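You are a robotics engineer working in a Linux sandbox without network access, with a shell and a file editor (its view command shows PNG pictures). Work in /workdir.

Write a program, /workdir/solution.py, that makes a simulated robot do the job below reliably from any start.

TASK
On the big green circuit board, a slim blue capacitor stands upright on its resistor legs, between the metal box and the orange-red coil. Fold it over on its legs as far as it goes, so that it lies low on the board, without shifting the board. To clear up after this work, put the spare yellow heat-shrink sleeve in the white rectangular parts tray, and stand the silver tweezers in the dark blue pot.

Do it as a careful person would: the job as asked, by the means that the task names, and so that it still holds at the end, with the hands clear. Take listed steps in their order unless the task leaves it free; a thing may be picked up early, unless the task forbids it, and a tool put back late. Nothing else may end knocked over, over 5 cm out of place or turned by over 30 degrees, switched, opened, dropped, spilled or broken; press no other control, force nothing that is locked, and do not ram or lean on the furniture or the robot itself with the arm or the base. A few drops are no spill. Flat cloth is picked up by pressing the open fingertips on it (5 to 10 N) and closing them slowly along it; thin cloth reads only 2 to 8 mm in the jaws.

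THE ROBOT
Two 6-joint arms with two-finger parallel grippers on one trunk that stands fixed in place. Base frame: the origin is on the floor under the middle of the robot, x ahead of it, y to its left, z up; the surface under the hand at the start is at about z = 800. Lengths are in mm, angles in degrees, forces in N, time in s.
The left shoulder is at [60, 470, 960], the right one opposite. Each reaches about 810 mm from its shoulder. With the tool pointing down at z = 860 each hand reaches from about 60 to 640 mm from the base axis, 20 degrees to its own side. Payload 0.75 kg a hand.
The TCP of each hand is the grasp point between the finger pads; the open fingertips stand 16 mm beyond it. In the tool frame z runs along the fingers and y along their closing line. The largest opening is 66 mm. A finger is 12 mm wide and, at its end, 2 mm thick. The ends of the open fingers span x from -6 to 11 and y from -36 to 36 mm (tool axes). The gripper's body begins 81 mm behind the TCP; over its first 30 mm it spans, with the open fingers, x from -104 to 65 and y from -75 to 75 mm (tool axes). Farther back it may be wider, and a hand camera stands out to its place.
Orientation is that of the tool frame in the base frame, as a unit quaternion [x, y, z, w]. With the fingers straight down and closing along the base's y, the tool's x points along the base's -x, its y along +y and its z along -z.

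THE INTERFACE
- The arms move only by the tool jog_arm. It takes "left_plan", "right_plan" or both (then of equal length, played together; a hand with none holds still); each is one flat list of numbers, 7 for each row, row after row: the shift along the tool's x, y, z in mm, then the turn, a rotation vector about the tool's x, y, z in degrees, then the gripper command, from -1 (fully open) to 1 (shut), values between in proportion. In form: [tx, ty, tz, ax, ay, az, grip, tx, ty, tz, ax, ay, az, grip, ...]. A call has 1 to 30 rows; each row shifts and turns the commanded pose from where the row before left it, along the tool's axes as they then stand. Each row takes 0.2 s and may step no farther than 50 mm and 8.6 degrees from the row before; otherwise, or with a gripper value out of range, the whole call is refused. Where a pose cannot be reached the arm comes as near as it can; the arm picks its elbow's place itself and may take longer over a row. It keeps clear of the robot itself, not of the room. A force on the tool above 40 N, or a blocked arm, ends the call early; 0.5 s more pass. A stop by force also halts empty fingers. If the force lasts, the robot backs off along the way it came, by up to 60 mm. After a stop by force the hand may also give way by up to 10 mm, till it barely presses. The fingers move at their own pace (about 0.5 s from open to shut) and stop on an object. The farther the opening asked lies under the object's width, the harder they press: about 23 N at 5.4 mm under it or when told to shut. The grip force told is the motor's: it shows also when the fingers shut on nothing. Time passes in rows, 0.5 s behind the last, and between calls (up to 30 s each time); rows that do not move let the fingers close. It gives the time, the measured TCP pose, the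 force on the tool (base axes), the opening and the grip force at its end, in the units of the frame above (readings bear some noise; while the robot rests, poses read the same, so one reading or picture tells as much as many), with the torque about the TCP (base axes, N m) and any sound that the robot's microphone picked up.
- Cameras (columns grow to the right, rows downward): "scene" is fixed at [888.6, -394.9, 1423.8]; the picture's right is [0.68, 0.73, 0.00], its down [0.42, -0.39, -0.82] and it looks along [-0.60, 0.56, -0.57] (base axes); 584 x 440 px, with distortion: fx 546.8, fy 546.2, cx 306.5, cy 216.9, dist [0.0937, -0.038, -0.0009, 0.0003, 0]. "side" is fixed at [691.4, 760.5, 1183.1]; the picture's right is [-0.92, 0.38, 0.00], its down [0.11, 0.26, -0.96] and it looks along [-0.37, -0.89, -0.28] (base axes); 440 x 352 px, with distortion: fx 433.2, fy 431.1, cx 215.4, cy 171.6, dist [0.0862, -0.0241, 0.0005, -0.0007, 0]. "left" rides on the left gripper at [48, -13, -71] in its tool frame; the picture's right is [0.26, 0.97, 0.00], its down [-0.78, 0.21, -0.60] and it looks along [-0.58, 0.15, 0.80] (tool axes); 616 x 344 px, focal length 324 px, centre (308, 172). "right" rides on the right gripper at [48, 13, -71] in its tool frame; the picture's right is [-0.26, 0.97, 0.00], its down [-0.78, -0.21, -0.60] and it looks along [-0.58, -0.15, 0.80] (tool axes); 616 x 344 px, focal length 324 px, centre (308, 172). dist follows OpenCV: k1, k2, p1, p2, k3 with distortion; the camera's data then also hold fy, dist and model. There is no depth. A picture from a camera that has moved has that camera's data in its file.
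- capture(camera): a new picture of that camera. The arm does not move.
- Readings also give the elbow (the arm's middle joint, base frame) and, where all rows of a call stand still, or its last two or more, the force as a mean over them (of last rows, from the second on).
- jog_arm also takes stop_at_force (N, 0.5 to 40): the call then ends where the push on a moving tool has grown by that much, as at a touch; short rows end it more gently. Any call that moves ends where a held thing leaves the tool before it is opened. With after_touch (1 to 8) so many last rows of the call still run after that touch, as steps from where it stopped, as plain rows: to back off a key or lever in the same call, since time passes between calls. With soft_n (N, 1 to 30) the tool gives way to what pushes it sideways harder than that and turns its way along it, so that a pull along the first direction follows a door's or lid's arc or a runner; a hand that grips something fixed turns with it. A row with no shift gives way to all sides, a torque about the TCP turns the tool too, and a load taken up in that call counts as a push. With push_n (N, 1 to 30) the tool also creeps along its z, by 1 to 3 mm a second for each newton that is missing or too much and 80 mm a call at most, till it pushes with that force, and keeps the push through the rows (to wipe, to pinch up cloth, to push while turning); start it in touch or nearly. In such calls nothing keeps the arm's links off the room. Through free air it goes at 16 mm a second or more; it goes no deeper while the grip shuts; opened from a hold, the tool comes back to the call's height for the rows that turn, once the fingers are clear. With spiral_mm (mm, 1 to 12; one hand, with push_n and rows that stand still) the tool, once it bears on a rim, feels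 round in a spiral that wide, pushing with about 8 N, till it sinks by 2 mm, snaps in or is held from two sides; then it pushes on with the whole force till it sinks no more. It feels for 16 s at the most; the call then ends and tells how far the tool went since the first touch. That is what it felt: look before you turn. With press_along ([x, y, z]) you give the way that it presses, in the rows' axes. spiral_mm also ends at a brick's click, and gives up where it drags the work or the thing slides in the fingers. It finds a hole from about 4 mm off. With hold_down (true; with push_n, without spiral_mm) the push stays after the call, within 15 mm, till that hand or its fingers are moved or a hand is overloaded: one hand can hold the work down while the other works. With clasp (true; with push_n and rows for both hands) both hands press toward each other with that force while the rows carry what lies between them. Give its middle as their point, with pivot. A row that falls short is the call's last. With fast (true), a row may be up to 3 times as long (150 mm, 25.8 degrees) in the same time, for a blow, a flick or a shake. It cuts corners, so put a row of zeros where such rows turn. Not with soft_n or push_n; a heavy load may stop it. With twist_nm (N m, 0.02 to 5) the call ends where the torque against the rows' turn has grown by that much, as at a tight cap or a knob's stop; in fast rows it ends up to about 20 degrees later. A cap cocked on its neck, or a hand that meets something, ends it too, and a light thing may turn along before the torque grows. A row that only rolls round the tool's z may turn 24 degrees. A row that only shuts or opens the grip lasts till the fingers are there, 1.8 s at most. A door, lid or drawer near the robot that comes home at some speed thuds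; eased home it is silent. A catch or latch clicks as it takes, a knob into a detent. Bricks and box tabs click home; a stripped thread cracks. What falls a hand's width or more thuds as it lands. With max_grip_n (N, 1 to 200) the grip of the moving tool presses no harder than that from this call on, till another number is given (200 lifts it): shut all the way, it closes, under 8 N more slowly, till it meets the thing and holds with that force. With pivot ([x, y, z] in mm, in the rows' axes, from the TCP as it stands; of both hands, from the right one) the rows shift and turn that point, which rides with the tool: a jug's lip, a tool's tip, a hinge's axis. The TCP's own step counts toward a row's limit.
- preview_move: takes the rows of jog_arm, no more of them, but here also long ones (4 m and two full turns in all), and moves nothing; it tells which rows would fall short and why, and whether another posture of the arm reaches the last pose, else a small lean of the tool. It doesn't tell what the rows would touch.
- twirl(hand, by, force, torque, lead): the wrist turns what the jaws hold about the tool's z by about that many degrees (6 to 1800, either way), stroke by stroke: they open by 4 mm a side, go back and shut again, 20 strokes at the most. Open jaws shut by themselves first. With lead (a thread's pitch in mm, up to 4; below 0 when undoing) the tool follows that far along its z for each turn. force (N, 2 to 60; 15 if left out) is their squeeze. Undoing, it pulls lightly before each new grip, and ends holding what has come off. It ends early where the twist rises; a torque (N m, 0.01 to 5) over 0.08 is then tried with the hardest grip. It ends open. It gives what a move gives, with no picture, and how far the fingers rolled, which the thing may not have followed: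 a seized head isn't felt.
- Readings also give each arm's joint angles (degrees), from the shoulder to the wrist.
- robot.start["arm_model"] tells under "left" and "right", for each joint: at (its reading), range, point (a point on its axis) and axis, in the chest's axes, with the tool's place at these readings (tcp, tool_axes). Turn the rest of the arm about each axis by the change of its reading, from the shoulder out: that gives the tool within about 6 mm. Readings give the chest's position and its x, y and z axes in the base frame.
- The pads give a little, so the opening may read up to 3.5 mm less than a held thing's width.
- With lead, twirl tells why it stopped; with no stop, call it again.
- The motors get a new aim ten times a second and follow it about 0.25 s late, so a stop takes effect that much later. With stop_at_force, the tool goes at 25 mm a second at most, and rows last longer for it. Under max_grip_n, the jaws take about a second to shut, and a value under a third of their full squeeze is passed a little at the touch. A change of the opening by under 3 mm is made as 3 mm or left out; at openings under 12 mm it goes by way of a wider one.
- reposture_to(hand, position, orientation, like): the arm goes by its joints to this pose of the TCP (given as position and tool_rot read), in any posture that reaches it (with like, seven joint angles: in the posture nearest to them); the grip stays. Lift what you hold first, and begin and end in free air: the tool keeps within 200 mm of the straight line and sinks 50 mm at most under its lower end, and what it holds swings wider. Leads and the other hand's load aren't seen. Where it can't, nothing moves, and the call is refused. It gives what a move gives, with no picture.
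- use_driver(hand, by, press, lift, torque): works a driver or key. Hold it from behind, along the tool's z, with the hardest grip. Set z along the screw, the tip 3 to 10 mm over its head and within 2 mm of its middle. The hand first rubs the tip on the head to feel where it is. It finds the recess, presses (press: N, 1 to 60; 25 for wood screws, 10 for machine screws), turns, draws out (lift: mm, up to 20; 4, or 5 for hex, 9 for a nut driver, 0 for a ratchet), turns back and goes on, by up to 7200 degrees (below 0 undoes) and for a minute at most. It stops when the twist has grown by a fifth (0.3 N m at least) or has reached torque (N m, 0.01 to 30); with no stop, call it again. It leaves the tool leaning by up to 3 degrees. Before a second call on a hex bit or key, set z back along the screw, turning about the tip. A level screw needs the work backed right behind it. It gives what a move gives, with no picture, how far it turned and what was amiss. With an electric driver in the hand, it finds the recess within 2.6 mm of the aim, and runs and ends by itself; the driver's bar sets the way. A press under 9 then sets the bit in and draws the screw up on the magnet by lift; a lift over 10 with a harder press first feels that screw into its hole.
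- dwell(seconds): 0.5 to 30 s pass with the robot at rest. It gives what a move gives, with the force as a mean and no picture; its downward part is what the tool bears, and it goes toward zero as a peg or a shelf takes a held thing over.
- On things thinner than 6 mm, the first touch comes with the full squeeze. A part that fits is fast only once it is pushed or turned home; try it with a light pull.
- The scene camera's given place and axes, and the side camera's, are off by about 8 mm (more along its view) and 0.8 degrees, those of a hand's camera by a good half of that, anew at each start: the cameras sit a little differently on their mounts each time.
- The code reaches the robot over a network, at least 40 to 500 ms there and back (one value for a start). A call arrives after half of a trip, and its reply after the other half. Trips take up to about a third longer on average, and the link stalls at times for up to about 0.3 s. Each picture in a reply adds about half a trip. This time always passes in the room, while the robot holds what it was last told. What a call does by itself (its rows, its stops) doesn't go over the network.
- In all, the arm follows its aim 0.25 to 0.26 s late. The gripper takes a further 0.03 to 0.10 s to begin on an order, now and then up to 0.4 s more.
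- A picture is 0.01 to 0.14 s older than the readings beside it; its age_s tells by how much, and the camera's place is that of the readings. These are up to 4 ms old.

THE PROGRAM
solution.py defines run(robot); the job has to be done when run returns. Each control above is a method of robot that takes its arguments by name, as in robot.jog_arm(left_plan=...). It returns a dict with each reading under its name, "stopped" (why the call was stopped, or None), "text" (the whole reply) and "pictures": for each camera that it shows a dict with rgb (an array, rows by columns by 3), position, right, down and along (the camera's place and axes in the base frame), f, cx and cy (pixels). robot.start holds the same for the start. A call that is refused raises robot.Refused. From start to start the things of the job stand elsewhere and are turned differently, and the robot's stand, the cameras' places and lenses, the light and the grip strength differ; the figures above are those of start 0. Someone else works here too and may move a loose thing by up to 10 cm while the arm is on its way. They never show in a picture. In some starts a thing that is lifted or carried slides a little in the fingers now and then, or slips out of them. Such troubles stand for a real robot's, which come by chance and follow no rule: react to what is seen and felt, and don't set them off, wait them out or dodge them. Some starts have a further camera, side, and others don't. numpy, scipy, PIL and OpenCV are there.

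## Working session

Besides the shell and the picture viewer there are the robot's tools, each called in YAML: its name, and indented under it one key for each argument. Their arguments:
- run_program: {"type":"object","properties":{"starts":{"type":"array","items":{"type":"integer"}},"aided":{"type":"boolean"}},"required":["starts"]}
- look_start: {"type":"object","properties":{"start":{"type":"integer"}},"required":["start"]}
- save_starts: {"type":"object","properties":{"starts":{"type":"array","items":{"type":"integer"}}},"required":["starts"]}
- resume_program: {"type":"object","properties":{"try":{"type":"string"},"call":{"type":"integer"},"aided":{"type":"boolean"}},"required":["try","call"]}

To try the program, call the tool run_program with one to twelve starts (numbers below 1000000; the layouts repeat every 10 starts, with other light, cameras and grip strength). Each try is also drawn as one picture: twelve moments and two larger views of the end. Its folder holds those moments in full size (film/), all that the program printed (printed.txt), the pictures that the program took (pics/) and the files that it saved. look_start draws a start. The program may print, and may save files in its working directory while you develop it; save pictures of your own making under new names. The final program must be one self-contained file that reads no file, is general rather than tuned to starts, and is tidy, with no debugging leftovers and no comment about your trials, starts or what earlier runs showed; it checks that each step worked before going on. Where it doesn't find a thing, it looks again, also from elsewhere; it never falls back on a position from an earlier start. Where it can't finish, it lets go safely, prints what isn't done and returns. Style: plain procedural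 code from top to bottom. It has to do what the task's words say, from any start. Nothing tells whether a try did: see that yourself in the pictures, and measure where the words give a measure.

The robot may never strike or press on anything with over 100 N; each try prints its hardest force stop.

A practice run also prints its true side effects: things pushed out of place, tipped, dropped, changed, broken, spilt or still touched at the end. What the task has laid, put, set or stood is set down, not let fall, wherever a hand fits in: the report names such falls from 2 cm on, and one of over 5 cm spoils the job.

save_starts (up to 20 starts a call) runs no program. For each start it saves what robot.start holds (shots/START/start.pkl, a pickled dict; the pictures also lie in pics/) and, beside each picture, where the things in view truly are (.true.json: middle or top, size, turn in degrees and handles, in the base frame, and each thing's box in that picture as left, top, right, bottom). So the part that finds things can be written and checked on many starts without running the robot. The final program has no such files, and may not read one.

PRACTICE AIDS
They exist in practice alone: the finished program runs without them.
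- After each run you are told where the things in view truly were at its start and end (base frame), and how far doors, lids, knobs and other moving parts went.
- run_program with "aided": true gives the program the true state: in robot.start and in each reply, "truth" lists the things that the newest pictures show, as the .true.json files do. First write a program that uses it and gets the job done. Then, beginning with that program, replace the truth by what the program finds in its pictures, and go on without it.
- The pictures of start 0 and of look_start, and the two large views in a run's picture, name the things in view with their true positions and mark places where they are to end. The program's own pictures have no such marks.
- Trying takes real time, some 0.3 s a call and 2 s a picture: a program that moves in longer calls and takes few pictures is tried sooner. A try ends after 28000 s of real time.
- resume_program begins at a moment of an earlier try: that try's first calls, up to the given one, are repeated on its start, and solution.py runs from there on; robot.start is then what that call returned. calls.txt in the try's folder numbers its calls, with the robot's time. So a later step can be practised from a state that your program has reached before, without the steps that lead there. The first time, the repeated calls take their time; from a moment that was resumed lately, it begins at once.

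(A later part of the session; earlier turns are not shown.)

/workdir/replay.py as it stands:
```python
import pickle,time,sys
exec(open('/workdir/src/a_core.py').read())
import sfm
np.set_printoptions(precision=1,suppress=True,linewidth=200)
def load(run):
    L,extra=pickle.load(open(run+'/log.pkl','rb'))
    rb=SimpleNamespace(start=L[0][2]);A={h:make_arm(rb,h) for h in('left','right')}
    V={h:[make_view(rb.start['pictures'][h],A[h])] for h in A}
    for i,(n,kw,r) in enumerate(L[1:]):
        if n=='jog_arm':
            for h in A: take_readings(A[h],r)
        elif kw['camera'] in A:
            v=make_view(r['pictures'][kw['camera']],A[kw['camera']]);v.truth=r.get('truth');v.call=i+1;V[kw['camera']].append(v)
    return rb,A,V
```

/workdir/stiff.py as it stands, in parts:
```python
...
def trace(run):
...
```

run_program:
  starts: [0,7]
  aided: true

```text
start 0: the program ran to its end; ended at 147 s after 68 calls; force stops 2, the hardest at 40 N; side effects: none; picture: runs/015_start0/film.png
truly, at the start (base frame, mm): upright blue capacitor middle [663.0, 161.0, 824.0], turned to -0.0 degrees (shut 0.0, open 68.0); wide heat-shrink sleeve middle [410.0, 270.0, 803.0], turned -90.0 degrees; white parts tray top [380.0, 150.0, 803.0], turned -90.0 degrees; curved tweezers middle [357.0, 31.0, 801.0], turned 173.0 degrees; tool pot middle [443.0, -106.0, 840.0], turned 17.0 degrees; tweezers leaf middle [357.0, 31.0, 805.0], turned to 5.0 degrees (shut 5.0, open 0.0); cement resistor middle [362.0, 150.0, 806.0], turned -96.0 degrees; cement resistor middle [386.0, 150.0, 806.0], turned -82.0 degrees; one-amp ceramic fuse middle [416.0, 166.0, 806.0], turned -90.0 degrees; white parts tray middle [380.0, 150.0, 807.0], turned -90.0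 degrees; two-amp ceramic fuse middle [410.0, 136.0, 806.0], turned -70.0 degrees; fine heat-shrink sleeve middle [510.0, -2.0, 803.0], turned -15.0 degrees; wide heat-shrink sleeve middle [534.0, -72.0, 805.0], turned -80.0 degrees; thin heat-shrink sleeve middle [538.0, -2.0, 803.0], turned -70.0 degrees; solid-core audio wire middle [581.0, -122.0, 803.0], turned -90.0 degrees; processor chip middle [600.0, 8.0, 811.0], turned -90.0 degrees
truly, at the end (base frame, mm): upright blue capacitor middle [677.0, 154.0, 824.0], turned to 1.3 degrees (shut 0.0, open 68.0); wide heat-shrink sleeve middle [410.0, 270.0, 803.0], turned -90.0 degrees; white parts tray top [380.0, 150.0, 803.0], turned -90.0 degrees; curved tweezers middle [357.0, 31.0, 801.0], turned 173.0 degrees; tool pot middle [443.0, -106.0, 840.0], turned 17.0 degrees; video chip middle [622.0, 167.0, 811.0], turned -92.0 degrees; phase trimmer wheel middle [647.0, 93.0, 810.0], turned to 0.0 degrees (shut -130.0, open 130.0); console circuit board middle [652.0, 72.0, 819.0], turned -92.0 degrees; bus buffer chip middle [638.0, 63.0, 811.0], turned -92.0 degrees; hue trimmer wheel middle [669.0, 92.0, 810.0], turned to 0.0 degrees (shut -130.0, open 130.0); ram two memory chip middle [658.0, 59.0, 811.0], turned -92.0 degrees; ram one memory chip middle [678.0, 57.0, 811.0], turned -92.0 degrees; processor chip middle [606.0, 3.0, 811.0], turned -92.0 degrees; blue bench mat middle [675.0, 20.0, 801.0], turned -90.0 degrees; channel switch middle [739.0, 150.0, 810.0], slid to 0.0 (shut 0.0, open 5.0); thin heat-shrink sleeve middle [538.0, -2.0, 803.0], turned -70.0 degrees
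truly, parts that move: upright blue capacitor turns from 0 (shut) to 68 (open) degrees: -0 at the start, -0 to 11.9 on the way, 1.3 at the end; tweezers leaf turns from 5 (shut) to 0 (open) degrees: 5 at the start, 5 to 5 on the way, 5 at the end; board power switch slides from 0 (shut) to 6 (open) mm: 0 at the start, 0 to 0 on the way, 0 at the end; reset button slides from 0 (shut) to 2 (open) mm: -0 at the start, -0 to -0 on the way, -0 at the end; phase trimmer wheel turns from -130 (shut) to 130 (open) degrees: -0 at the start, -0 to -0 on the way, 0 at the end; hue trimmer wheel turns from -130 (shut) to 130 (open) degrees: -0 at the start, -0 to -0 on the way, 0 at the end; channel switch slides from 0 (shut) to 5 (open) mm: 0 at the start, 0 to 0 on the way, 0 at the end
[662.7 173.3 828.5] ahead [100.    1.3  -0. ] 5 5 3
spot [581.7  -6.  805.5] [-68.5 -76.    0. ] 6.625839839275173 741.783540915232
above err [ 1.2  0.3 10.5] lean 33 q [59.7 41.9 44.1] F 7  (-0.0, [663.0, 157.0])
touch err [0.3 0.4 4.2] lean 34 q [59.9 42.9 42.9] F 18  (0.0, [663.0, 157.0])
hold err [-5.  -5.4  4.3] lean 32 q [59.  43.8 44.8] F 2 stopped in row 11 (right hand): the force on the tool passed its limit at 40 N (the readings are from after the stop); the commanded pose is now the measured one (0.0, [663.0, 157.0])
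p0 err [ 2.2 -0.9  2.8] lean 25 q [53.9 44.1 55.4] F 27  (0.0, [663.0, 157.0])
12 r42 err [  6.3  13.4 -12.9] lean 29 q [55.5 45.5 49.1] F 27  (7.9, [665.0, 157.0])
30 r32 err [10.8  9.6 -0.5] lean 32 q [56.8 44.2 46.1] F 20  (8.4, [667.0, 157.0])
50 r32 err [10.   9.7  6.5] lean 35 q [57.  44.8 43. ] F 15  (9.4, [670.0, 155.0])
68.0 r32 err [ 9.7  8.4 14.5] lean 37 q [57.4 44.9 40.8] F 35  (11.2, [672.0, 153.0])
press err [10.7  8.2 14.4] lean 36 q [58.1 43.3 42.1] F 31  (11.4, [673.0, 153.0])
press err [10.9  7.8 14.5] lean 36 q [58.7 41.9 43.4] F 20  (11.4, [673.0, 153.0])
up err [-16.8   1.9  76.8] lean 34 q [49.3 47.3 48.7] F 31  (1.3, [676.0, 150.0])
angle None [11.0, -99.0, 69.0]

start 7: the program ran to its end; ended at 185 s after 70 calls; force stops 0; side effects: none; picture: runs/015_start7/film.png
truly, at the start (base frame, mm): upright blue capacitor middle [663.0, 111.0, 824.0], turned to -0.0 degrees (shut 0.0, open 68.0); wide heat-shrink sleeve middle [410.0, 220.0, 803.0], turned -90.0 degrees; white parts tray top [380.0, 100.0, 803.0], turned -90.0 degrees; curved tweezers middle [299.0, 35.0, 801.0], turned 91.0 degrees; tool pot middle [348.0, -247.0, 840.0], turned 53.0 degrees; cement resistor middle [362.0, 100.0, 806.0], turned -96.0 degrees; cement resistor middle [386.0, 100.0, 806.0], turned -82.0 degrees; white parts tray middle [380.0, 100.0, 807.0], turned -90.0 degrees; one-amp ceramic fuse middle [416.0, 116.0, 806.0], turned -90.0 degrees; two-amp ceramic fuse middle [410.0, 86.0, 806.0], turned -70.0 degrees; tweezers leaf middle [299.0, 35.0, 805.0], turned to 5.0 degrees (shut 5.0, open 0.0); video chip middle [609.0, 122.0, 811.0], turned -90.0 degrees; wide heat-shrink sleeve middle [534.0, -122.0, 805.0], turned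 -80.0 degrees; flux brush middle [559.0, 345.0, 807.0], turned -28.0 degrees; thin heat-shrink sleeve middle [538.0, -52.0, 803.0], turned -70.0 degrees; phase trimmer wheel middle [636.0, 50.0, 810.0], turned to -0.0 degrees (shut -130.0, open 130.0)
truly, at the end (base frame, mm): upright blue capacitor middle [661.0, 107.0, 824.0], turned to 3.1 degrees (shut 0.0, open 68.0); wide heat-shrink sleeve middle [410.0, 220.0, 803.0], turned -90.0 degrees; white parts tray top [380.0, 100.0, 803.0], turned -90.0 degrees; curved tweezers middle [299.0, 35.0, 801.0], turned 91.0 degrees; tool pot middle [348.0, -247.0, 840.0], turned 53.0 degrees; video chip middle [606.0, 118.0, 811.0], turned -90.0 degrees; phase trimmer wheel middle [632.0, 45.0, 810.0], turned to 0.0 degrees (shut -130.0, open 130.0); hue trimmer wheel middle [654.0, 45.0, 810.0], turned to 0.0 degrees (shut -130.0, open 130.0); console circuit board middle [639.0, 25.0, 819.0], turned -90.0 degrees; bus buffer chip middle [625.0, 15.0, 811.0], turned -90.0 degrees; ram two memory chip middle [645.0, 11.0, 811.0], turned -90.0 degrees; ram one memory chip middle [665.0, 10.0, 811.0], turned -90.0 degrees; channel switch middle [723.0, 105.0, 810.0], slid to 0.0 (shut 0.0, open 5.0); processor chip middle [595.0, -46.0, 811.0], turned -90.0 degrees; blue bench mat middle [674.0, -31.0, 801.0], turned -90.0 degrees; board power switch middle [607.0, -98.0, 816.0], slid to 0.0 (shut 0.0, open 6.0)
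truly, parts that move: upright blue capacitor turns from 0 (shut) to 68 (open) degrees: -0 at the start, -0 to 3.4 on the way, 3.1 at the end; tweezers leaf turns from 5 (shut) to 0 (open) degrees: 5 at the start, 5 to 5 on the way, 5 at the end; phase trimmer wheel turns from -130 (shut) to 130 (open) degrees: -0 at the start, -0 to -0 on the way, 0 at the end; board power switch slides from 0 (shut) to 6 (open) mm: 0 at the start, 0 to 0 on the way, 0 at the end; reset button slides from 0 (shut) to 2 (open) mm: -0 at the start, -0 to -0 on the way, -0 at the end; hue trimmer wheel turns from -130 (shut) to 130 (open) degrees: -0 at the start, -0 to -0 on the way, 0 at the end; channel switch slides from 0 (shut) to 5 (open) mm: 0 at the start, 0 to 0 on the way, 0 at the end
[655.1  90.4 827. ] ahead [99.9 -3.3  0. ] 5 5 3
spot [572.5 -43.4 805.5] [-67.  -77.5   0. ] 4.353440373934717 644.6557445584136
above err [-0.7 -1.4  5.2] lean 24 q [58.2 42.9 55.2] F 11  (-0.0, [663.0, 107.0])
touch err [ 0.5 -1.1  1.6] lean 24 q [58.5 43.1 54.4] F 20  (0.0, [663.0, 107.0])
hold err [-2.2 -3.5  1.5] lean 23 q [58.1 43.8 54.9] F 23  (-0.0, [663.0, 107.0])
p0 err [-0.5  0.9 -4. ] lean 29 q [62.  31.1 58.9] F 4  (-0.0, [660.0, 104.0])
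12 r40 err [13.3 17.5  0.4] lean 35 q [62.5 32.2 52.3] F 14  (-0.0, [660.0, 104.0])
30 r40 err [10.4 14.7 -0.2] lean 38 q [63.6 32.2 48.6] F 8  (-0.0, [660.0, 104.0])
50 r40 err [ 6.4 11.2  1. ] lean 41 q [64.3 33.6 43.9] F 11  (-0.0, [660.0, 104.0])
68.0 r40 err [ 7.  10.8 11.1] lean 44 q [64.5 34.8 39.9] F 25  (3.4, [660.0, 103.0])
press err [ 6.9 10.9 11.2] lean 44 q [64.4 35.  39.8] F 11  (3.4, [660.0, 103.0])
press err [ 6.  11.7 11.3] lean 43 q [64.1 35.1 40.1] F 13  (3.4, [660.0, 103.0])
up err [-38.1  14.8  77.1] lean 39 q [49.6 49.  44.5] F 9  (3.1, [660.0, 103.0])
angle -5.0 [-7.0, 3.0, -99.0]
```

```bash
cd /workdir && cat > t23.py <<'E'
exec(open('stiff.py').read().split("if __name__")[0])
np.set_printoptions(precision=2)
for run in ('015_start0','015_start7'):
    T=trace('runs/'+run);L,_=pickle.load(open('runs/'+run+'/log.pkl','rb'))
    for x in T:
        if x.h=='right' and x.P[2,3]<830 : print(x.i,x.h,x.P[:3,3],'e',x.e,'tau',x.tau,'F',x.F,'M',L[x.i][2]['right_moment'],x.stop and 'STOP')
    for i,(n,kw,r) in enumerate(L):
        if n=='jog_arm' and 30<i<62 and 'left_plan' in kw: print('  ',i,r['time'],r['right_position'],r['right_contact_force'],r['right_moment'],np.array(r['right_joint angles'])[[0,1,3,4,5,6]])
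E
python3 t23.py
```

```text
29 right [579.43   3.12 819.17] e [-0.09  0.53  0.64 -0.59 -0.63  0.35] tau [-0.7   3.88  2.7  -0.05  0.87  0.12] F [2.2 3.2 5.4] M [-0.32, 0.18, 0.08] None
31 right [578.67   3.12 812.79] e [ 0.12  1.12  1.04 -0.51 -0.61  0.08] tau [ 0.69 10.36  7.62  0.    2.89 -0.01] F [ 9.4  7.2 13.5] M [-0.39, 0.43, 0.01] None
33 right [577.23   0.69 813.02] e [ 0.13  3.16  1.32 -0.12  1.67 -0.26] tau [0.53 1.39 1.92 0.18 1.09 0.06] F [6.5 4.8 1. ] M [-0.31, 0.21, 0.03] STOP
34 right [573.2   -2.43 812.85] e [ 0.04  3.68  2.08 -0.07  2.26  0.2 ] tau [-0.22  0.89  0.62  0.09  0.12  0.12] F [0.8 1.  1.4] M [-0.25, 0.1, 0.08] STOP
59 right [575.11  -0.26 815.88] e [ 0.02 -0.55  1.6  -0.18 -0.82 -0.01] tau [-0.23  0.95  0.18 -0.06 -0.2   0.01] F [-2.1 -1.5  1.8] M [0.04, -0.02, 0.02] None
   36 85.4 [570.5, -5.5, 833.6] [-17.5, -15.4, 1.1] [0.14, -0.3, 0.01] [41.6 59.2 42.7  3.3 45.3 -1.5]
   37 87.0 [570.6, -5.3, 833.7] [-15.6, -13.8, 0.9] [0.13, -0.21, 0.02] [41.6 59.2 42.6  3.3 45.3 -1.5]
   38 91.0 [570.8, -5.1, 833.8] [-11.6, -10.4, 1.1] [0.11, -0.2, 0.03] [41.6 59.2 42.5  3.3 45.3 -1.5]
   39 92.6 [570.8, -5.1, 833.7] [-9.9, -9.7, 1.5] [0.07, -0.17, 0.05] [41.6 59.3 42.5  3.3 45.3 -1.5]
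   40 94.1 [570.8, -5.1, 833.6] [-9.1, -8.5, 1.4] [0.08, -0.19, 0.01] [41.6 59.3 42.5  3.3 45.3 -1.5]
   42 97.1 [570.8, -5.0, 833.4] [-7.4, -7.2, 2.0] [0.1, -0.15, 0.04] [41.6 59.3 42.4  3.3 45.4 -1.5]
   44 99.8 [570.8, -5.0, 833.2] [-6.1, -5.9, 2.1] [0.06, -0.12, 0.02] [41.6 59.3 42.4  3.3 45.4 -1.5]
   46 102.5 [571.0, -5.1, 832.9] [-5.1, -4.6, 1.5] [0.03, -0.09, -0.01] [41.6 59.4 42.4  3.3 45.4 -1.5]
   48 105.0 [570.9, -5.1, 832.7] [-5.3, -4.1, 1.7] [0.02, -0.08, 0.02] [41.6 59.4 42.4  3.3 45.4 -1.5]
   50 106.4 [570.9, -5.1, 832.5] [-4.3, -3.6, 1.5] [0.04, -0.09, 0.01] [41.6 59.4 42.4  3.3 45.4 -1.5]
   52 107.9 [570.9, -5.2, 832.4] [-4.6, -4.2, 1.5] [0.02, -0.07, 0.03] [41.6 59.4 42.4  3.3 45.4 -1.5]
   54 109.6 [570.7, -5.1, 832.3] [-4.2, -2.8, 1.3] [0.01, -0.03, 0.02] [41.6 59.4 42.4  3.3 45.4 -1.5]
   55 114.8 [570.6, -5.1, 831.8] [-3.7, -2.6, 1.4] [0.0, -0.03, 0.02] [41.6 59.5 42.3  3.3 45.4 -1.5]
   57 116.4 [570.6, -5.2, 831.5] [-3.2, -3.4, 1.5] [0.04, -0.06, 0.01] [41.6 59.5 42.3  3.3 45.4 -1.4]
   58 121.2 [570.5, -5.3, 831.1] [-2.8, -1.8, 0.8] [-0.03, -0.02, 0.01] [41.6 59.5 42.3  3.3 45.4 -1.4]
29 right [574.62 -48.14 811.1 ] e [-0.09  0.1   0.39 -0.19 -0.41 -0.18] tau [-0.12  3.38  3.4   0.05  1.73  0.02] F [7.6 6.5 3.7] M [-0.29, 0.27, -0.01] None
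31 right [575.81 -47.8  807.52] e [ 0.    0.44  0.83 -0.16 -0.62 -0.36] tau [ 0.35  8.74  7.43  0.01  3.29 -0.1 ] F [13.1 10.2 10.7] M [-0.3, 0.54, -0.07] None
33 right [575.08 -48.4  807.62] e [-0.05  2.35  1.33 -0.35  1.49  0.17] tau [-0.04 15.66 14.41 -0.03  7.31 -0.07] F [26.3 21.7 17.1] M [-0.1, 0.31, -0.03] None
34 right [573.15 -50.22 807.37] e [-0.09  3.48  2.21 -0.23  1.9  -0.23] tau [-0.05 15.24 10.99 -0.07  4.56 -0.1 ] F [ 9.2  7.7 19.4] M [0.63, -0.55, -0.03] None
61 right [571.51 -51.61 807.52] e [-0.04  0.21  0.38 -0.39 -1.1   0.16] tau [-0.71 -1.   -5.39 -0.33 -5.1  -0.07] F [-22.2 -16.7   4.8] M [-0.15, 0.35, -0.04] None
   36 100.3 [568.1, -53.8, 823.4] [11.2, 7.9, 23.5] [0.46, -0.39, -0.01] [39.7 58.  43.7 -1.3 55.5 -2.5]
   37 102.2 [567.9, -54.0, 823.4] [9.3, 7.0, 23.6] [0.45, -0.41, -0.03] [39.7 58.  43.8 -1.3 55.6 -2.5]
   38 109.2 [567.6, -54.4, 823.2] [6.3, 6.4, 24.8] [0.37, -0.32, -0.01] [39.7 57.9 43.8 -1.3 55.8 -2.5]
   39 111.0 [567.5, -54.5, 823.2] [6.5, 4.6, 25.0] [0.36, -0.28, -0.02] [39.7 57.9 43.9 -1.3 55.8 -2.5]
   40 113.0 [567.3, -54.6, 823.2] [5.5, 4.6, 23.7] [0.35, -0.29, -0.02] [39.7 57.9 43.9 -1.3 55.9 -2.5]
   41 115.3 [567.2, -54.7, 823.2] [5.6, 3.5, 24.9] [0.33, -0.27, -0.07] [39.7 57.9 43.9 -1.3 55.9 -2.5]
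   43 118.8 [566.8, -55.0, 823.2] [3.6, 2.1, 25.0] [0.33, -0.2, -0.05] [39.7 57.9 43.9 -1.4 56.  -2.5]
   45 122.3 [566.7, -55.1, 823.2] [2.8, 3.4, 24.5] [0.25, -0.23, -0.02] [39.7 57.8 43.9 -1.4 56.  -2.5]
   47 125.7 [566.6, -55.3, 823.2] [4.6, 1.6, 25.3] [0.23, -0.15, -0.03] [39.7 57.8 44.  -1.4 56.  -2.5]
   49 128.8 [566.7, -55.7, 823.0] [4.0, 2.5, 24.7] [0.17, -0.05, -0.05] [39.6 57.8 44.  -1.4 56.  -2.5]
   51 131.1 [566.6, -55.6, 823.1] [1.8, 0.6, 25.4] [0.34, -0.29, 0.04] [39.6 57.8 44.  -1.4 56.1 -2.5]
   53 133.5 [566.3, -55.6, 823.1] [0.7, 0.6, 26.9] [0.27, -0.23, 0.03] [39.6 57.8 44.  -1.4 56.1 -2.5]
   55 135.9 [566.2, -55.7, 823.1] [2.0, 3.2, 26.7] [0.27, -0.15, -0.04] [39.6 57.8 44.  -1.4 56.2 -2.5]
   56 142.9 [566.4, -55.9, 823.2] [1.4, 0.8, 25.9] [0.1, -0.04, -0.05] [39.6 57.8 44.  -1.4 56.2 -2.5]
   57 145.0 [566.3, -55.9, 823.2] [0.8, 1.3, 26.1] [0.13, -0.07, -0.05] [39.6 57.8 44.  -1.4 56.3 -2.5]
   59 147.6 [566.3, -55.9, 823.2] [1.5, 0.7, 26.4] [0.11, -0.04, -0.02] [39.6 57.8 44.  -1.4 56.3 -2.5]
   60 153.5 [566.2, -56.0, 823.2] [0.8, -0.4, 27.3] [0.16, -0.04, 0.01] [39.6 57.8 44.  -1.4 56.3 -2.5]
```

```bash
cd /workdir && ls && wc -l src/*.py && cat src/a_core.py
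```

```text
align.py
an2.py
an3.py
an4.py
an5.py
an6.py
calls.py
e1.py
e10.py
e11.py
e12.py
e2.py
e3.py
e4.py
e5.py
e6.py
e7.py
e8.py
e9.py
ev_cal.py
fake.py
geo.py
kin.py
lastpics.py
lib0.py
map.pkl
map0.pkl
mont.py
pics
replay.py
runs
sfm.py
shots
solution.py
src
start0
stiff.py
summ.py
t1.py
t10.py
t11.py
t12.py
t13.py
t14.py
t15.py
t16.py
t17.py
t18.py
t19.py
t2.py
t20.py
t21.py
t22.py
t23.py
t3.py
t4.py
t5.py
t6.py
t7.py
t8.py
t9.py
track.py
v
  444 src/a_core.py
  230 src/b_see.py
   91 src/c_fold.py
  182 src/d_tidy.py
   17 src/dev.py
  964 total
"""Fold the capacitor over, put the sleeve in the tray and stand the tweezers in the pot.

Lengths are in mm and angles in degrees. A pose is a 4 x 4 matrix in the base frame;
the pose of a hand is that of the middle of its fingertips, with the tool's axes.
"""
from itertools import combinations, product
from types import SimpleNamespace

import cv2
import numpy as np
from scipy import ndimage
from scipy.optimize import least_squares
from scipy.spatial.transform import Rotation

UP = np.array([0.0, 0.0, 1.0])
BENCH_Z = 800.0
BOARD_HEIGHT = 5.5                      # of its upper face over the bench
JOINTS = [0, 1, 3, 4, 5, 6]             # the readings hold a third joint that never moves
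STIFFNESS = np.array([0.75, 4.6, 4.0, 0.18, 0.65, 0.18])        # of the joints, N m a degree
TIP = np.array([2.5, 0.0, 16.5])        # middle of the fingertips, seen from the TCP
TIP_HALF_WIDTH = 5.0
HAND_LENGTH = 216.0                     # from the wrist to the fingertips
FULL_OPENING = 66.0
WELL_BENT = 50.0                        # at a straighter elbow, friction reads as a large force on the tool
EASY_STRETCH = 572.0                    # from the shoulder to the wrist with the elbow just well bent
CLEAR_HEIGHT = 125.0                    # of the fingertips over the bench, to pass over all that stands there


class Unfinished(Exception):
    """A step cannot be completed."""


# ---------------------------------------------------------------- geometry

def unit(vector):
    return vector / np.linalg.norm(vector, axis=-1, keepdims=True)


def level(vector):
    return np.asarray(vector, float) * [1.0, 1.0, 0.0]


def turn(rotation_vector):
    return cv2.Rodrigues(np.radians(np.asarray(rotation_vector, float)))[0]


def turn_of(matrix):
    return Rotation.from_matrix(matrix).as_rotvec(degrees=True)


def make_pose(place, axes=np.eye(3)):
    pose = np.eye(4)
    pose[:3, :3], pose[:3, 3] = axes, place
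    return pose


def shifted(pose, shift):
    return make_pose(pose[:3, 3] + shift, pose[:3, :3])


def hand_axes(ahead, lean_to=UP, lean=0.0):
    """Fingers down and the camera looking `ahead`, then the fingertips swung toward `lean_to`."""
    ahead = unit(level(ahead))
    upright = np.column_stack([-ahead, np.cross(UP, ahead), -UP])
    if lean == 0:
        return upright
    return turn(lean * np.cross(unit(level(lean_to)), UP)) @ upright


# ---------------------------------------------------------------- the arms

def make_arm(robot, side):
    start = robot.start
    model = start["arm_model"][side]
    chest = make_pose(start["chest position"], np.array(start["chest axes"]).T)
    tool = Rotation.from_matrix(np.array(model["tool_axes"]).T).as_matrix()
    arm = SimpleNamespace(
        robot=robot, side=side, chest=chest,
        axes=unit(np.array(model["axis"])[JOINTS]), points=np.array(model["point"])[JOINTS],
        home=np.array(model["at"])[JOINTS], limits=np.array(model["range"])[JOINTS],
        home_pose=make_pose(model["tcp"], tool) @ make_pose(TIP),
        offsets=np.zeros(6), way=np.zeros(6), lag=np.zeros(6), lead=np.zeros(6), grip=-1.0, fingers=None)
    arm.shoulder = (chest @ np.append(arm.points[1], 1.0))[:3]
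    take_readings(arm, start)
    arm.command = read_pose(arm, start)
    arm.given_mount = np.linalg.inv(forward(arm, arm.home)[0]) @ given_camera_pose(start["pictures"][side])
    arm.mount = arm.given_mount
    return arm


def forward(arm, joints):
    """The hand's pose at these joint angles, and its Jacobian (per degree)."""
    pose, axes, points = arm.chest, [], []
    for axis, point, angle in zip(arm.axes, arm.points, joints - arm.home):
        axes.append(pose[:3, :3] @ axis)
        points.append(pose[:3, :3] @ point + pose[:3, 3])
        swing = turn(axis * angle)
        pose = pose @ make_pose(point - swing @ point, swing)
    pose = pose @ arm.home_pose
    speeds = np.radians(np.cross(axes, pose[:3, 3] - np.array(points)))
    return pose, np.hstack([speeds, axes]).T


def inverse(arm, pose, joints, damping=1e-3):
    """The joint angles for a pose, near the given ones, and by how much they miss it."""
    joints = np.array(joints, float)
    for _ in range(40):
        reached, jacobian = forward(arm, joints)
        miss = np.append(pose[:3, 3] - reached[:3, 3], turn_of(pose[:3, :3] @ reached[:3, :3].T))
        step = np.linalg.solve(jacobian.T @ jacobian + damping * np.eye(6), jacobian.T @ miss)
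        joints += step / max(1.0, np.abs(step).max() / 20)
        if np.abs(step).max() < 1e-3:
            break
    return joints, np.linalg.norm(miss)


def joints_for(arm, pose, near=None):
    """Joint readings that truly bring the hand to the pose with room to spare, or None."""
    if near is None:
        out = unit(level(pose[:3, 3] - arm.shoulder))
        over = make_pose(arm.shoulder + 400 * out, hand_axes(out))
        near = inverse(arm, over, arm.home)[0] - arm.offsets
    joints, miss = inverse(arm, pose, near + arm.offsets)
    if np.cos(np.radians(joints[3])) < 0:
        joints, miss = inverse(arm, pose, joints * [1, 1, 1, 1, -1, 1] + [0, 0, 0, 180, 0, 180])
    joints = (joints - arm.offsets + 180) % 360 - 180
    inside = np.all((joints > arm.limits[:, 0] + 4) & (joints < arm.limits[:, 1] - 4))
    return joints if miss < 0.3 and inside and 22 < joints[2] < 150 else None


def read_pose(arm, reply):
    axes = Rotation.from_quat(reply[arm.side + "_tool_rot"]).as_matrix()
    return make_pose(reply[arm.side + "_position"], axes) @ make_pose(TIP)


def take_readings(arm, reply):
    coarse = np.array(reply[arm.side + "_joint angles"])[JOINTS]
    arm.joints = inverse(arm, read_pose(arm, reply), coarse, damping=0.3)[0]
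    arm.opening = reply[arm.side + "_opening"]


def hand_pose(arm):
    return forward(arm, arm.joints + arm.offsets)[0]


def play(arm, poses, rests=0, **options):
    """Send the commanded pose through these poses, one a row. False if the arm was stopped."""
    rows = []
    for pose in poses:
        step = make_pose(TIP) @ np.linalg.inv(arm.command) @ pose @ make_pose(-TIP)
        shift, swing = step[:3, 3], turn_of(step[:3, :3])
        count = int(max(np.linalg.norm(shift) / 48, np.linalg.norm(swing) / 8.4)) + 1
        rows += [[*(shift @ turn(swing * done / count) / count), *(swing / count), arm.grip] for done in range(count)]
        arm.command = pose
    rows += [[0.0] * 6 + [arm.grip]] * rests
    for first in range(0, len(rows), 30):
        plan = [float(number) for row in rows[first:first + 30] for number in row]
        reply = arm.robot.jog_arm(**{arm.side + "_plan": plan}, **options)
        take_readings(arm, reply)
        arm.reply = reply
        if reply["stopped"] or "out of reach" in reply["text"]:
            arm.command = read_pose(arm, reply)
            arm.way, arm.lag, arm.lead = np.zeros((3, 6))
            return False
    return True


def usual_lag(arm, joints, way):
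    """How far a command has to lead each joint for it to move that way against its friction."""
    reach = np.linalg.norm(level(forward(arm, joints)[0][:3, 3] - arm.shoulder))
    lag = way * [0.15, 0.4, 0.5, 0.2, 0.25, 0.3]
    if way[1] < 0:
        lag[1] = -np.interp(reach, [200, 460, 640], [0.7, 1.5, 2.4])
    return lag


def move_joints(arm, waypoints, pace=25.0, rests=1, push=None):
    """Go through joint waypoints at `pace` mm a row, with the command leading by each joint's lag.

    With `push`, the hand is in touch with something, and the command comes to lead by as much more
    as gives that force (N) at the last waypoint. After a free move the lag that remains is measured.
    """
    jacobian = forward(arm, waypoints[-1] + arm.offsets)[1]
    last_lead = np.zeros(6) if push is None else np.degrees(push @ jacobian[:3]) / 1000 / STIFFNESS
    poses, joints = [], arm.joints
    for goal, lead in zip(waypoints, np.linspace(arm.lead, last_lead, len(waypoints) + 1)[1:]):
        way = np.where(np.abs(goal - joints) > 0.06, np.sign(goal - joints), arm.way)
        if np.any(way != arm.way):
            arm.lag = np.where(way == arm.way, arm.lag, usual_lag(arm, goal, way))
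            arm.way = way
            poses.append(forward(arm, joints + arm.lag + arm.lead)[0])
        first, last = joints + arm.lag + arm.lead, goal + arm.lag + lead
        speeds = np.array([forward(arm, at)[1] @ (last - first) for at in np.linspace(first, last, 3)])
        distance, swing = (np.linalg.norm(part, axis=1).max() for part in (speeds[:, :3], speeds[:, 3:]))
        count = int(max(distance / pace, swing / 7, np.abs(last - first).max() / 9)) + 1
        poses += [forward(arm, at)[0] for at in np.linspace(first, last, count + 1)[1:]]
        joints, arm.lead = goal, lead
    if not play(arm, poses, rests):
        return False
    if push is None:
        usual = usual_lag(arm, joints, arm.way)
        arm.lag = np.clip(arm.lag + joints - arm.joints, usual - 1.0, usual + 1.0)
    return True


def move(arm, poses, push=None, **options):
    """Move the hand through true poses. False if it was stopped on the way.

    In free air a nearly straight arm lifts both its links and then lowers both, as that reads the least force.
    """
    waypoints = [arm.joints]
    for pose in poses:
        last = waypoints[-1]
        goal = joints_for(arm, pose, last)
        if goal is None:
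            goal = joints_for(arm, pose)
        if goal is None:
            raise Unfinished("the %s hand cannot reach %s" % (arm.side, np.round(pose[:3, 3])))
        shoulder, elbow = (goal - last)[1:3]
        if push is None and shoulder * elbow < -2.0 and min(last[2], goal[2]) < WELL_BENT - 5:
            bent = last + (goal - last) * np.clip((WELL_BENT - last[2]) / elbow, 0.0, 1.0)
            first, second = (last, bent) if elbow > 0 else (bent, goal)
            lifted = (first + second) / 2
            lifted[1:3] = np.minimum(first, second)[1:3] - 0.5
            waypoints += [lifted, bent] if elbow > 0 else [bent, lifted]
        waypoints.append(goal)
    return move_joints(arm, waypoints[1:], push=push, **options)


def press(arm, force, rests=2):
    """Push with this force (N) on what the hand touches."""
    return move_joints(arm, [arm.joints], pace=8, rests=rests, push=force)


def settle(arm, pose, tolerance=1.0):
    """Correct the hand's place in free air till it is close to the pose."""
    for _ in range(3):
        if np.linalg.norm(hand_pose(arm)[:3, 3] - pose[:3, 3]) > tolerance:
            move(arm, [pose], pace=8, rests=3)


def stretch(arm, pose):
    """How far the wrist is from the shoulder."""
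    return np.linalg.norm(pose[:3, 3] - HAND_LENGTH * pose[:3, 2] - arm.shoulder)


def raised(arm, pose, height):
    """The pose at no less than this height over the bench, drawn in so that the elbow stays bent."""
    pose = shifted(pose, max(0.0, BENCH_Z + height - pose[2, 3]) * UP)
    return shifted(pose, max(0.0, stretch(arm, pose) - EASY_STRETCH) * unit(level(arm.shoulder - pose[:3, 3])))


def travel(arm, pose, height=CLEAR_HEIGHT, rests=3):
    """Go up to a height, across, and down to the pose; once more if the arm is stopped on the way."""
    return any(move(arm, [raised(arm, hand_pose(arm), height), raised(arm, pose, height), pose], pace=30, rests=rests)
               for _ in range(2))


def clearance(pose, opening, points):
    """How far the nearest of the points is from the fingers, rail, camera and motor of a hand."""
    x, y, z = ((points - pose[:3, 3]) @ pose[:3, :3]).T
    taper = 0.36 * np.clip(-z, 0.0, 60.0)
    parts = [(np.abs(x) - TIP_HALF_WIDTH - taper, np.abs(y) - opening / 2 - 2 - taper, z),
             (np.abs(x) - 35, np.abs(y) - 75, z + 97),
             (np.abs(x - 48) - 14, np.abs(y) - 27, z + 78),
             (np.abs(x + 68) - 39, np.abs(y) - 27, z + 100)]
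    return np.max(parts, axis=1).min()


def set_opening(arm, opening):
    arm.grip = 1.0 - 2.0 * min(opening / FULL_OPENING, 1.0)
    play(arm, [], rests=3)


def park(arm):
    """Take the hand up and to its own side, out of the other arm's way."""
    ahead = np.array([1.0, 0.0, 0.0])
    if not travel(arm, make_pose(arm.shoulder + 260 * ahead + 80 * UP, hand_axes(ahead)), 170, rests=0):
        raise Unfinished("the %s arm is blocked" % arm.side)


# ---------------------------------------------------------------- pictures

def given_camera_pose(picture):
    axes = np.column_stack([picture["right"], picture["down"], picture["along"]])
    return make_pose(picture["position"], Rotation.from_matrix(axes).as_matrix())


def make_view(picture, arm=None):
    """A picture with its lens and pose; that of a hand's camera also holds the arm's joints."""
    lens = np.array([[picture["f"], 0, picture["cx"] - 0.5],
                     [0, picture.get("fy", picture["f"]), picture["cy"] - 0.5], [0, 0, 1]])
    rgb = np.ascontiguousarray(picture["rgb"], np.uint8)
    if "dist" in picture:
        rgb = cv2.undistort(rgb, lens, np.array(picture["dist"], float))
    view = SimpleNamespace(rgb=rgb, lens=lens, pose=given_camera_pose(picture), arm=arm, hidden=~rgb.any(axis=2))
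    if arm:
        view.joints = inverse(arm, view.pose @ np.linalg.inv(arm.given_mount), arm.joints)[0]
        view.pose = forward(arm, view.joints + arm.offsets)[0] @ arm.mount
        view.hidden = np.zeros(rgb.shape[:2], bool) if arm.fingers is None else arm.fingers
    return view


def look(arm):
    return make_view(arm.robot.capture(camera=arm.side)["pictures"][arm.side], arm)


def fixed_views(robot):
    names = [name for name in ("scene", "side") if name in robot.start["pictures"]]
    return [make_view(robot.capture(camera=name)["pictures"][name]) for name in names]


def project(view, points):
    seen = (np.asarray(points) - view.pose[:3, 3]) @ view.pose[:3, :3] @ view.lens.T
    return seen[..., :2] / np.maximum(seen[..., 2:], 1e-6)


def camera_rays(view, pixels):
    pixels = np.asarray(pixels, float)
    return unit(np.concatenate([pixels, np.ones_like(pixels[..., :1])], -1) @ np.linalg.inv(view.lens).T)


def on_plane(view, pixels, z):
    rays = camera_rays(view, pixels) @ view.pose[:3, :3].T
    return view.pose[:3, 3] + rays * (z - view.pose[2, 3]) / np.minimum(rays[..., 2:], -1e-3)


def viewpoint(arm, target, distance, bearing=0.0):
    """The most upright hand pose from which the camera looks at the target."""
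    out = level(target - arm.shoulder)
    for lean in range(0, 55, 5):
        axes = hand_axes(turn(bearing * UP) @ out, out, lean)
        pose = make_pose(target - axes @ (arm.mount[:3, 3] + distance * arm.mount[:3, 2]), axes)
        joints = joints_for(arm, pose)
        if joints is not None and joints[2] > WELL_BENT:
            return pose
    return None


def look_around(arm, target, stations, height=CLEAR_HEIGHT):
    """Views of the target from those of the (distance, bearing) stations that can be reached."""
    views = []
    for distance, bearing in stations:
        pose = viewpoint(arm, target, distance, bearing)
        if pose is not None and travel(arm, pose, height, rests=4):
            views.append(look(arm))
    return views


# ---------------------------------------------------------------- calibration

def find_fingers(views):
    """Masks of the two open fingers: what stays dark while the hand moves."""
    brightest = np.max([view.rgb.max(axis=2) for view in views], axis=0)
    dark = ndimage.binary_opening(brightest < 0.55 * np.percentile(brightest, 75), iterations=1)
    labels, count = ndimage.label(dark)
    largest = 1 + np.argsort(np.bincount(labels.ravel())[1:])[-2:]
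    if count < 2:
        raise Unfinished("the fingers do not show in the hand's pictures")
    return sorted((labels == label for label in largest), key=lambda mask: np.nonzero(mask)[1].mean())


def fingertip_misses(view, mount, outlines):
    """How far each finger's outline reaches past its projected tip, in a fan of directions (px)."""
    camera = SimpleNamespace(pose=mount, lens=view.lens)
    misses = []
    for y, outline in zip((-FULL_OPENING / 2, FULL_OPENING / 2), outlines):
        corners = project(camera, [[TIP_HALF_WIDTH, y, 0], [-TIP_HALF_WIDTH, y, 0]])
        pointing = corners.mean(axis=0) - project(camera, [0, 1.2 * y, -30])
        angles = np.arctan2(pointing[1], pointing[0]) + np.radians(np.linspace(-45, 45, 7))
        fan = np.array([np.cos(angles), np.sin(angles)])
        misses.append((outline @ fan).max(axis=0) + 0.5 - (corners @ fan).max(axis=0))
    return np.concatenate(misses)


def match_features(views, hidden):
    """For each pair of views, the camera rays to the details that both show."""
    sift = cv2.SIFT_create(1500, contrastThreshold=0.02)
    mask = cv2.resize(np.uint8(~hidden), None, fx=2, fy=2, interpolation=cv2.INTER_NEAREST)
    for view in views:
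        if not hasattr(view, "details"):
            grey = cv2.cvtColor(view.rgb, cv2.COLOR_RGB2GRAY)
            keys, looks = sift.detectAndCompute(cv2.resize(grey, None, fx=2, fy=2, interpolation=cv2.INTER_CUBIC), mask)
            pixels = np.array([key.pt for key in keys]).reshape(-1, 2) / 2 - 0.375
            view.details = camera_rays(view, pixels), looks
    pairs = []
    for (i, a), (j, b) in combinations(enumerate(views), 2):
        if min(len(a.details[0]), len(b.details[0])) < 20:
            continue
        found = cv2.BFMatcher().knnMatch(a.details[1], b.details[1], k=2)
        found = [best for best, second in found if best.distance < 0.78 * second.distance]
        if len(found) < 20:
            continue
        rays_a = a.details[0][[match.queryIdx for match in found]]
        rays_b = b.details[0][[match.trainIdx for match in found]]
        agree = cv2.findEssentialMat(rays_a[:, :2] / rays_a[:, 2:], rays_b[:, :2] / rays_b[:, 2:], np.eye(3),
                                     cv2.RANSAC, 0.999, 1.0 / a.lens[0, 0])[1]
        if agree is not None and np.count_nonzero(agree) >= 15:
            pairs.append((i, j, rays_a[agree.ravel() > 0], rays_b[agree.ravel() > 0]))
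    return pairs


def calibrate(arm, views):
    """Fit the joints' offsets and the camera's mount to views of the board; return its height.

    Rays to the same detail have to meet, near the bench, and the fingertips have to show where they are.
    """
    fingers = find_fingers(views)
    arm.fingers = ndimage.binary_dilation(ndimage.binary_fill_holes(fingers[0] | fingers[1]), iterations=4)
    for view in views:
        view.hidden = arm.fingers
    outlines = [np.argwhere(mask & ~ndimage.binary_erosion(mask))[:, ::-1] for mask in fingers]
    pairs = match_features(views, arm.fingers)
    if len(pairs) < 4:
        raise Unfinished("too few details to calibrate the %s arm on" % arm.side)
    spread = np.array([1, 1, 1.5, 3, 3, 3, 5, 5, 5, 0.5, 0.5, 0.5])

    def meet(values):
        """By how many pixels each pair's rays miss each other, and the height of the low details."""
        arm.offsets = values[:6]
        arm.mount = make_pose(arm.given_mount[:3, 3] + values[6:9], turn(values[9:]) @ arm.given_mount[:3, :3])
        for view in views:
            view.pose = forward(arm, view.joints + arm.offsets)[0] @ arm.mount
        gaps, heights = [], []
        for i, j, rays_a, rays_b in pairs:
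            a, b = rays_a @ views[i].pose[:3, :3].T, rays_b @ views[j].pose[:3, :3].T
            base, normal = views[j].pose[:3, 3] - views[i].pose[:3, 3], np.cross(a, b)
            off_a, off_b = np.cross(base, a), np.cross(base, b)
            gaps.append(views[0].lens[0, 0] * (normal @ base) / np.sqrt(np.sum(off_a ** 2 + off_b ** 2, axis=1)))
            depth = np.sum(off_b * normal, axis=1) / np.sum(normal ** 2, axis=1)
            heights.append(views[i].pose[2, 3] + depth * a[:, 2])
        heights = np.sort(np.concatenate(heights))
        return gaps, heights[len(heights) // 10:len(heights) // 3].mean()

    def misses(values, blur):
        gaps, height = meet(values)
        gaps = [np.tanh(gap / blur) * blur * 10 / np.sqrt(len(gap) + 30) for gap in gaps]
        return np.concatenate(gaps + [values / spread, [(height - BENCH_Z - BOARD_HEIGHT) / 1.5],
                                      fingertip_misses(views[0], arm.mount, outlines)])

    values = np.zeros(12)
    for blur in (30, 5, 1):
        values = least_squares(misses, values, args=(blur,), x_scale=spread, max_nfev=20).x
    return meet(values)[1]
```

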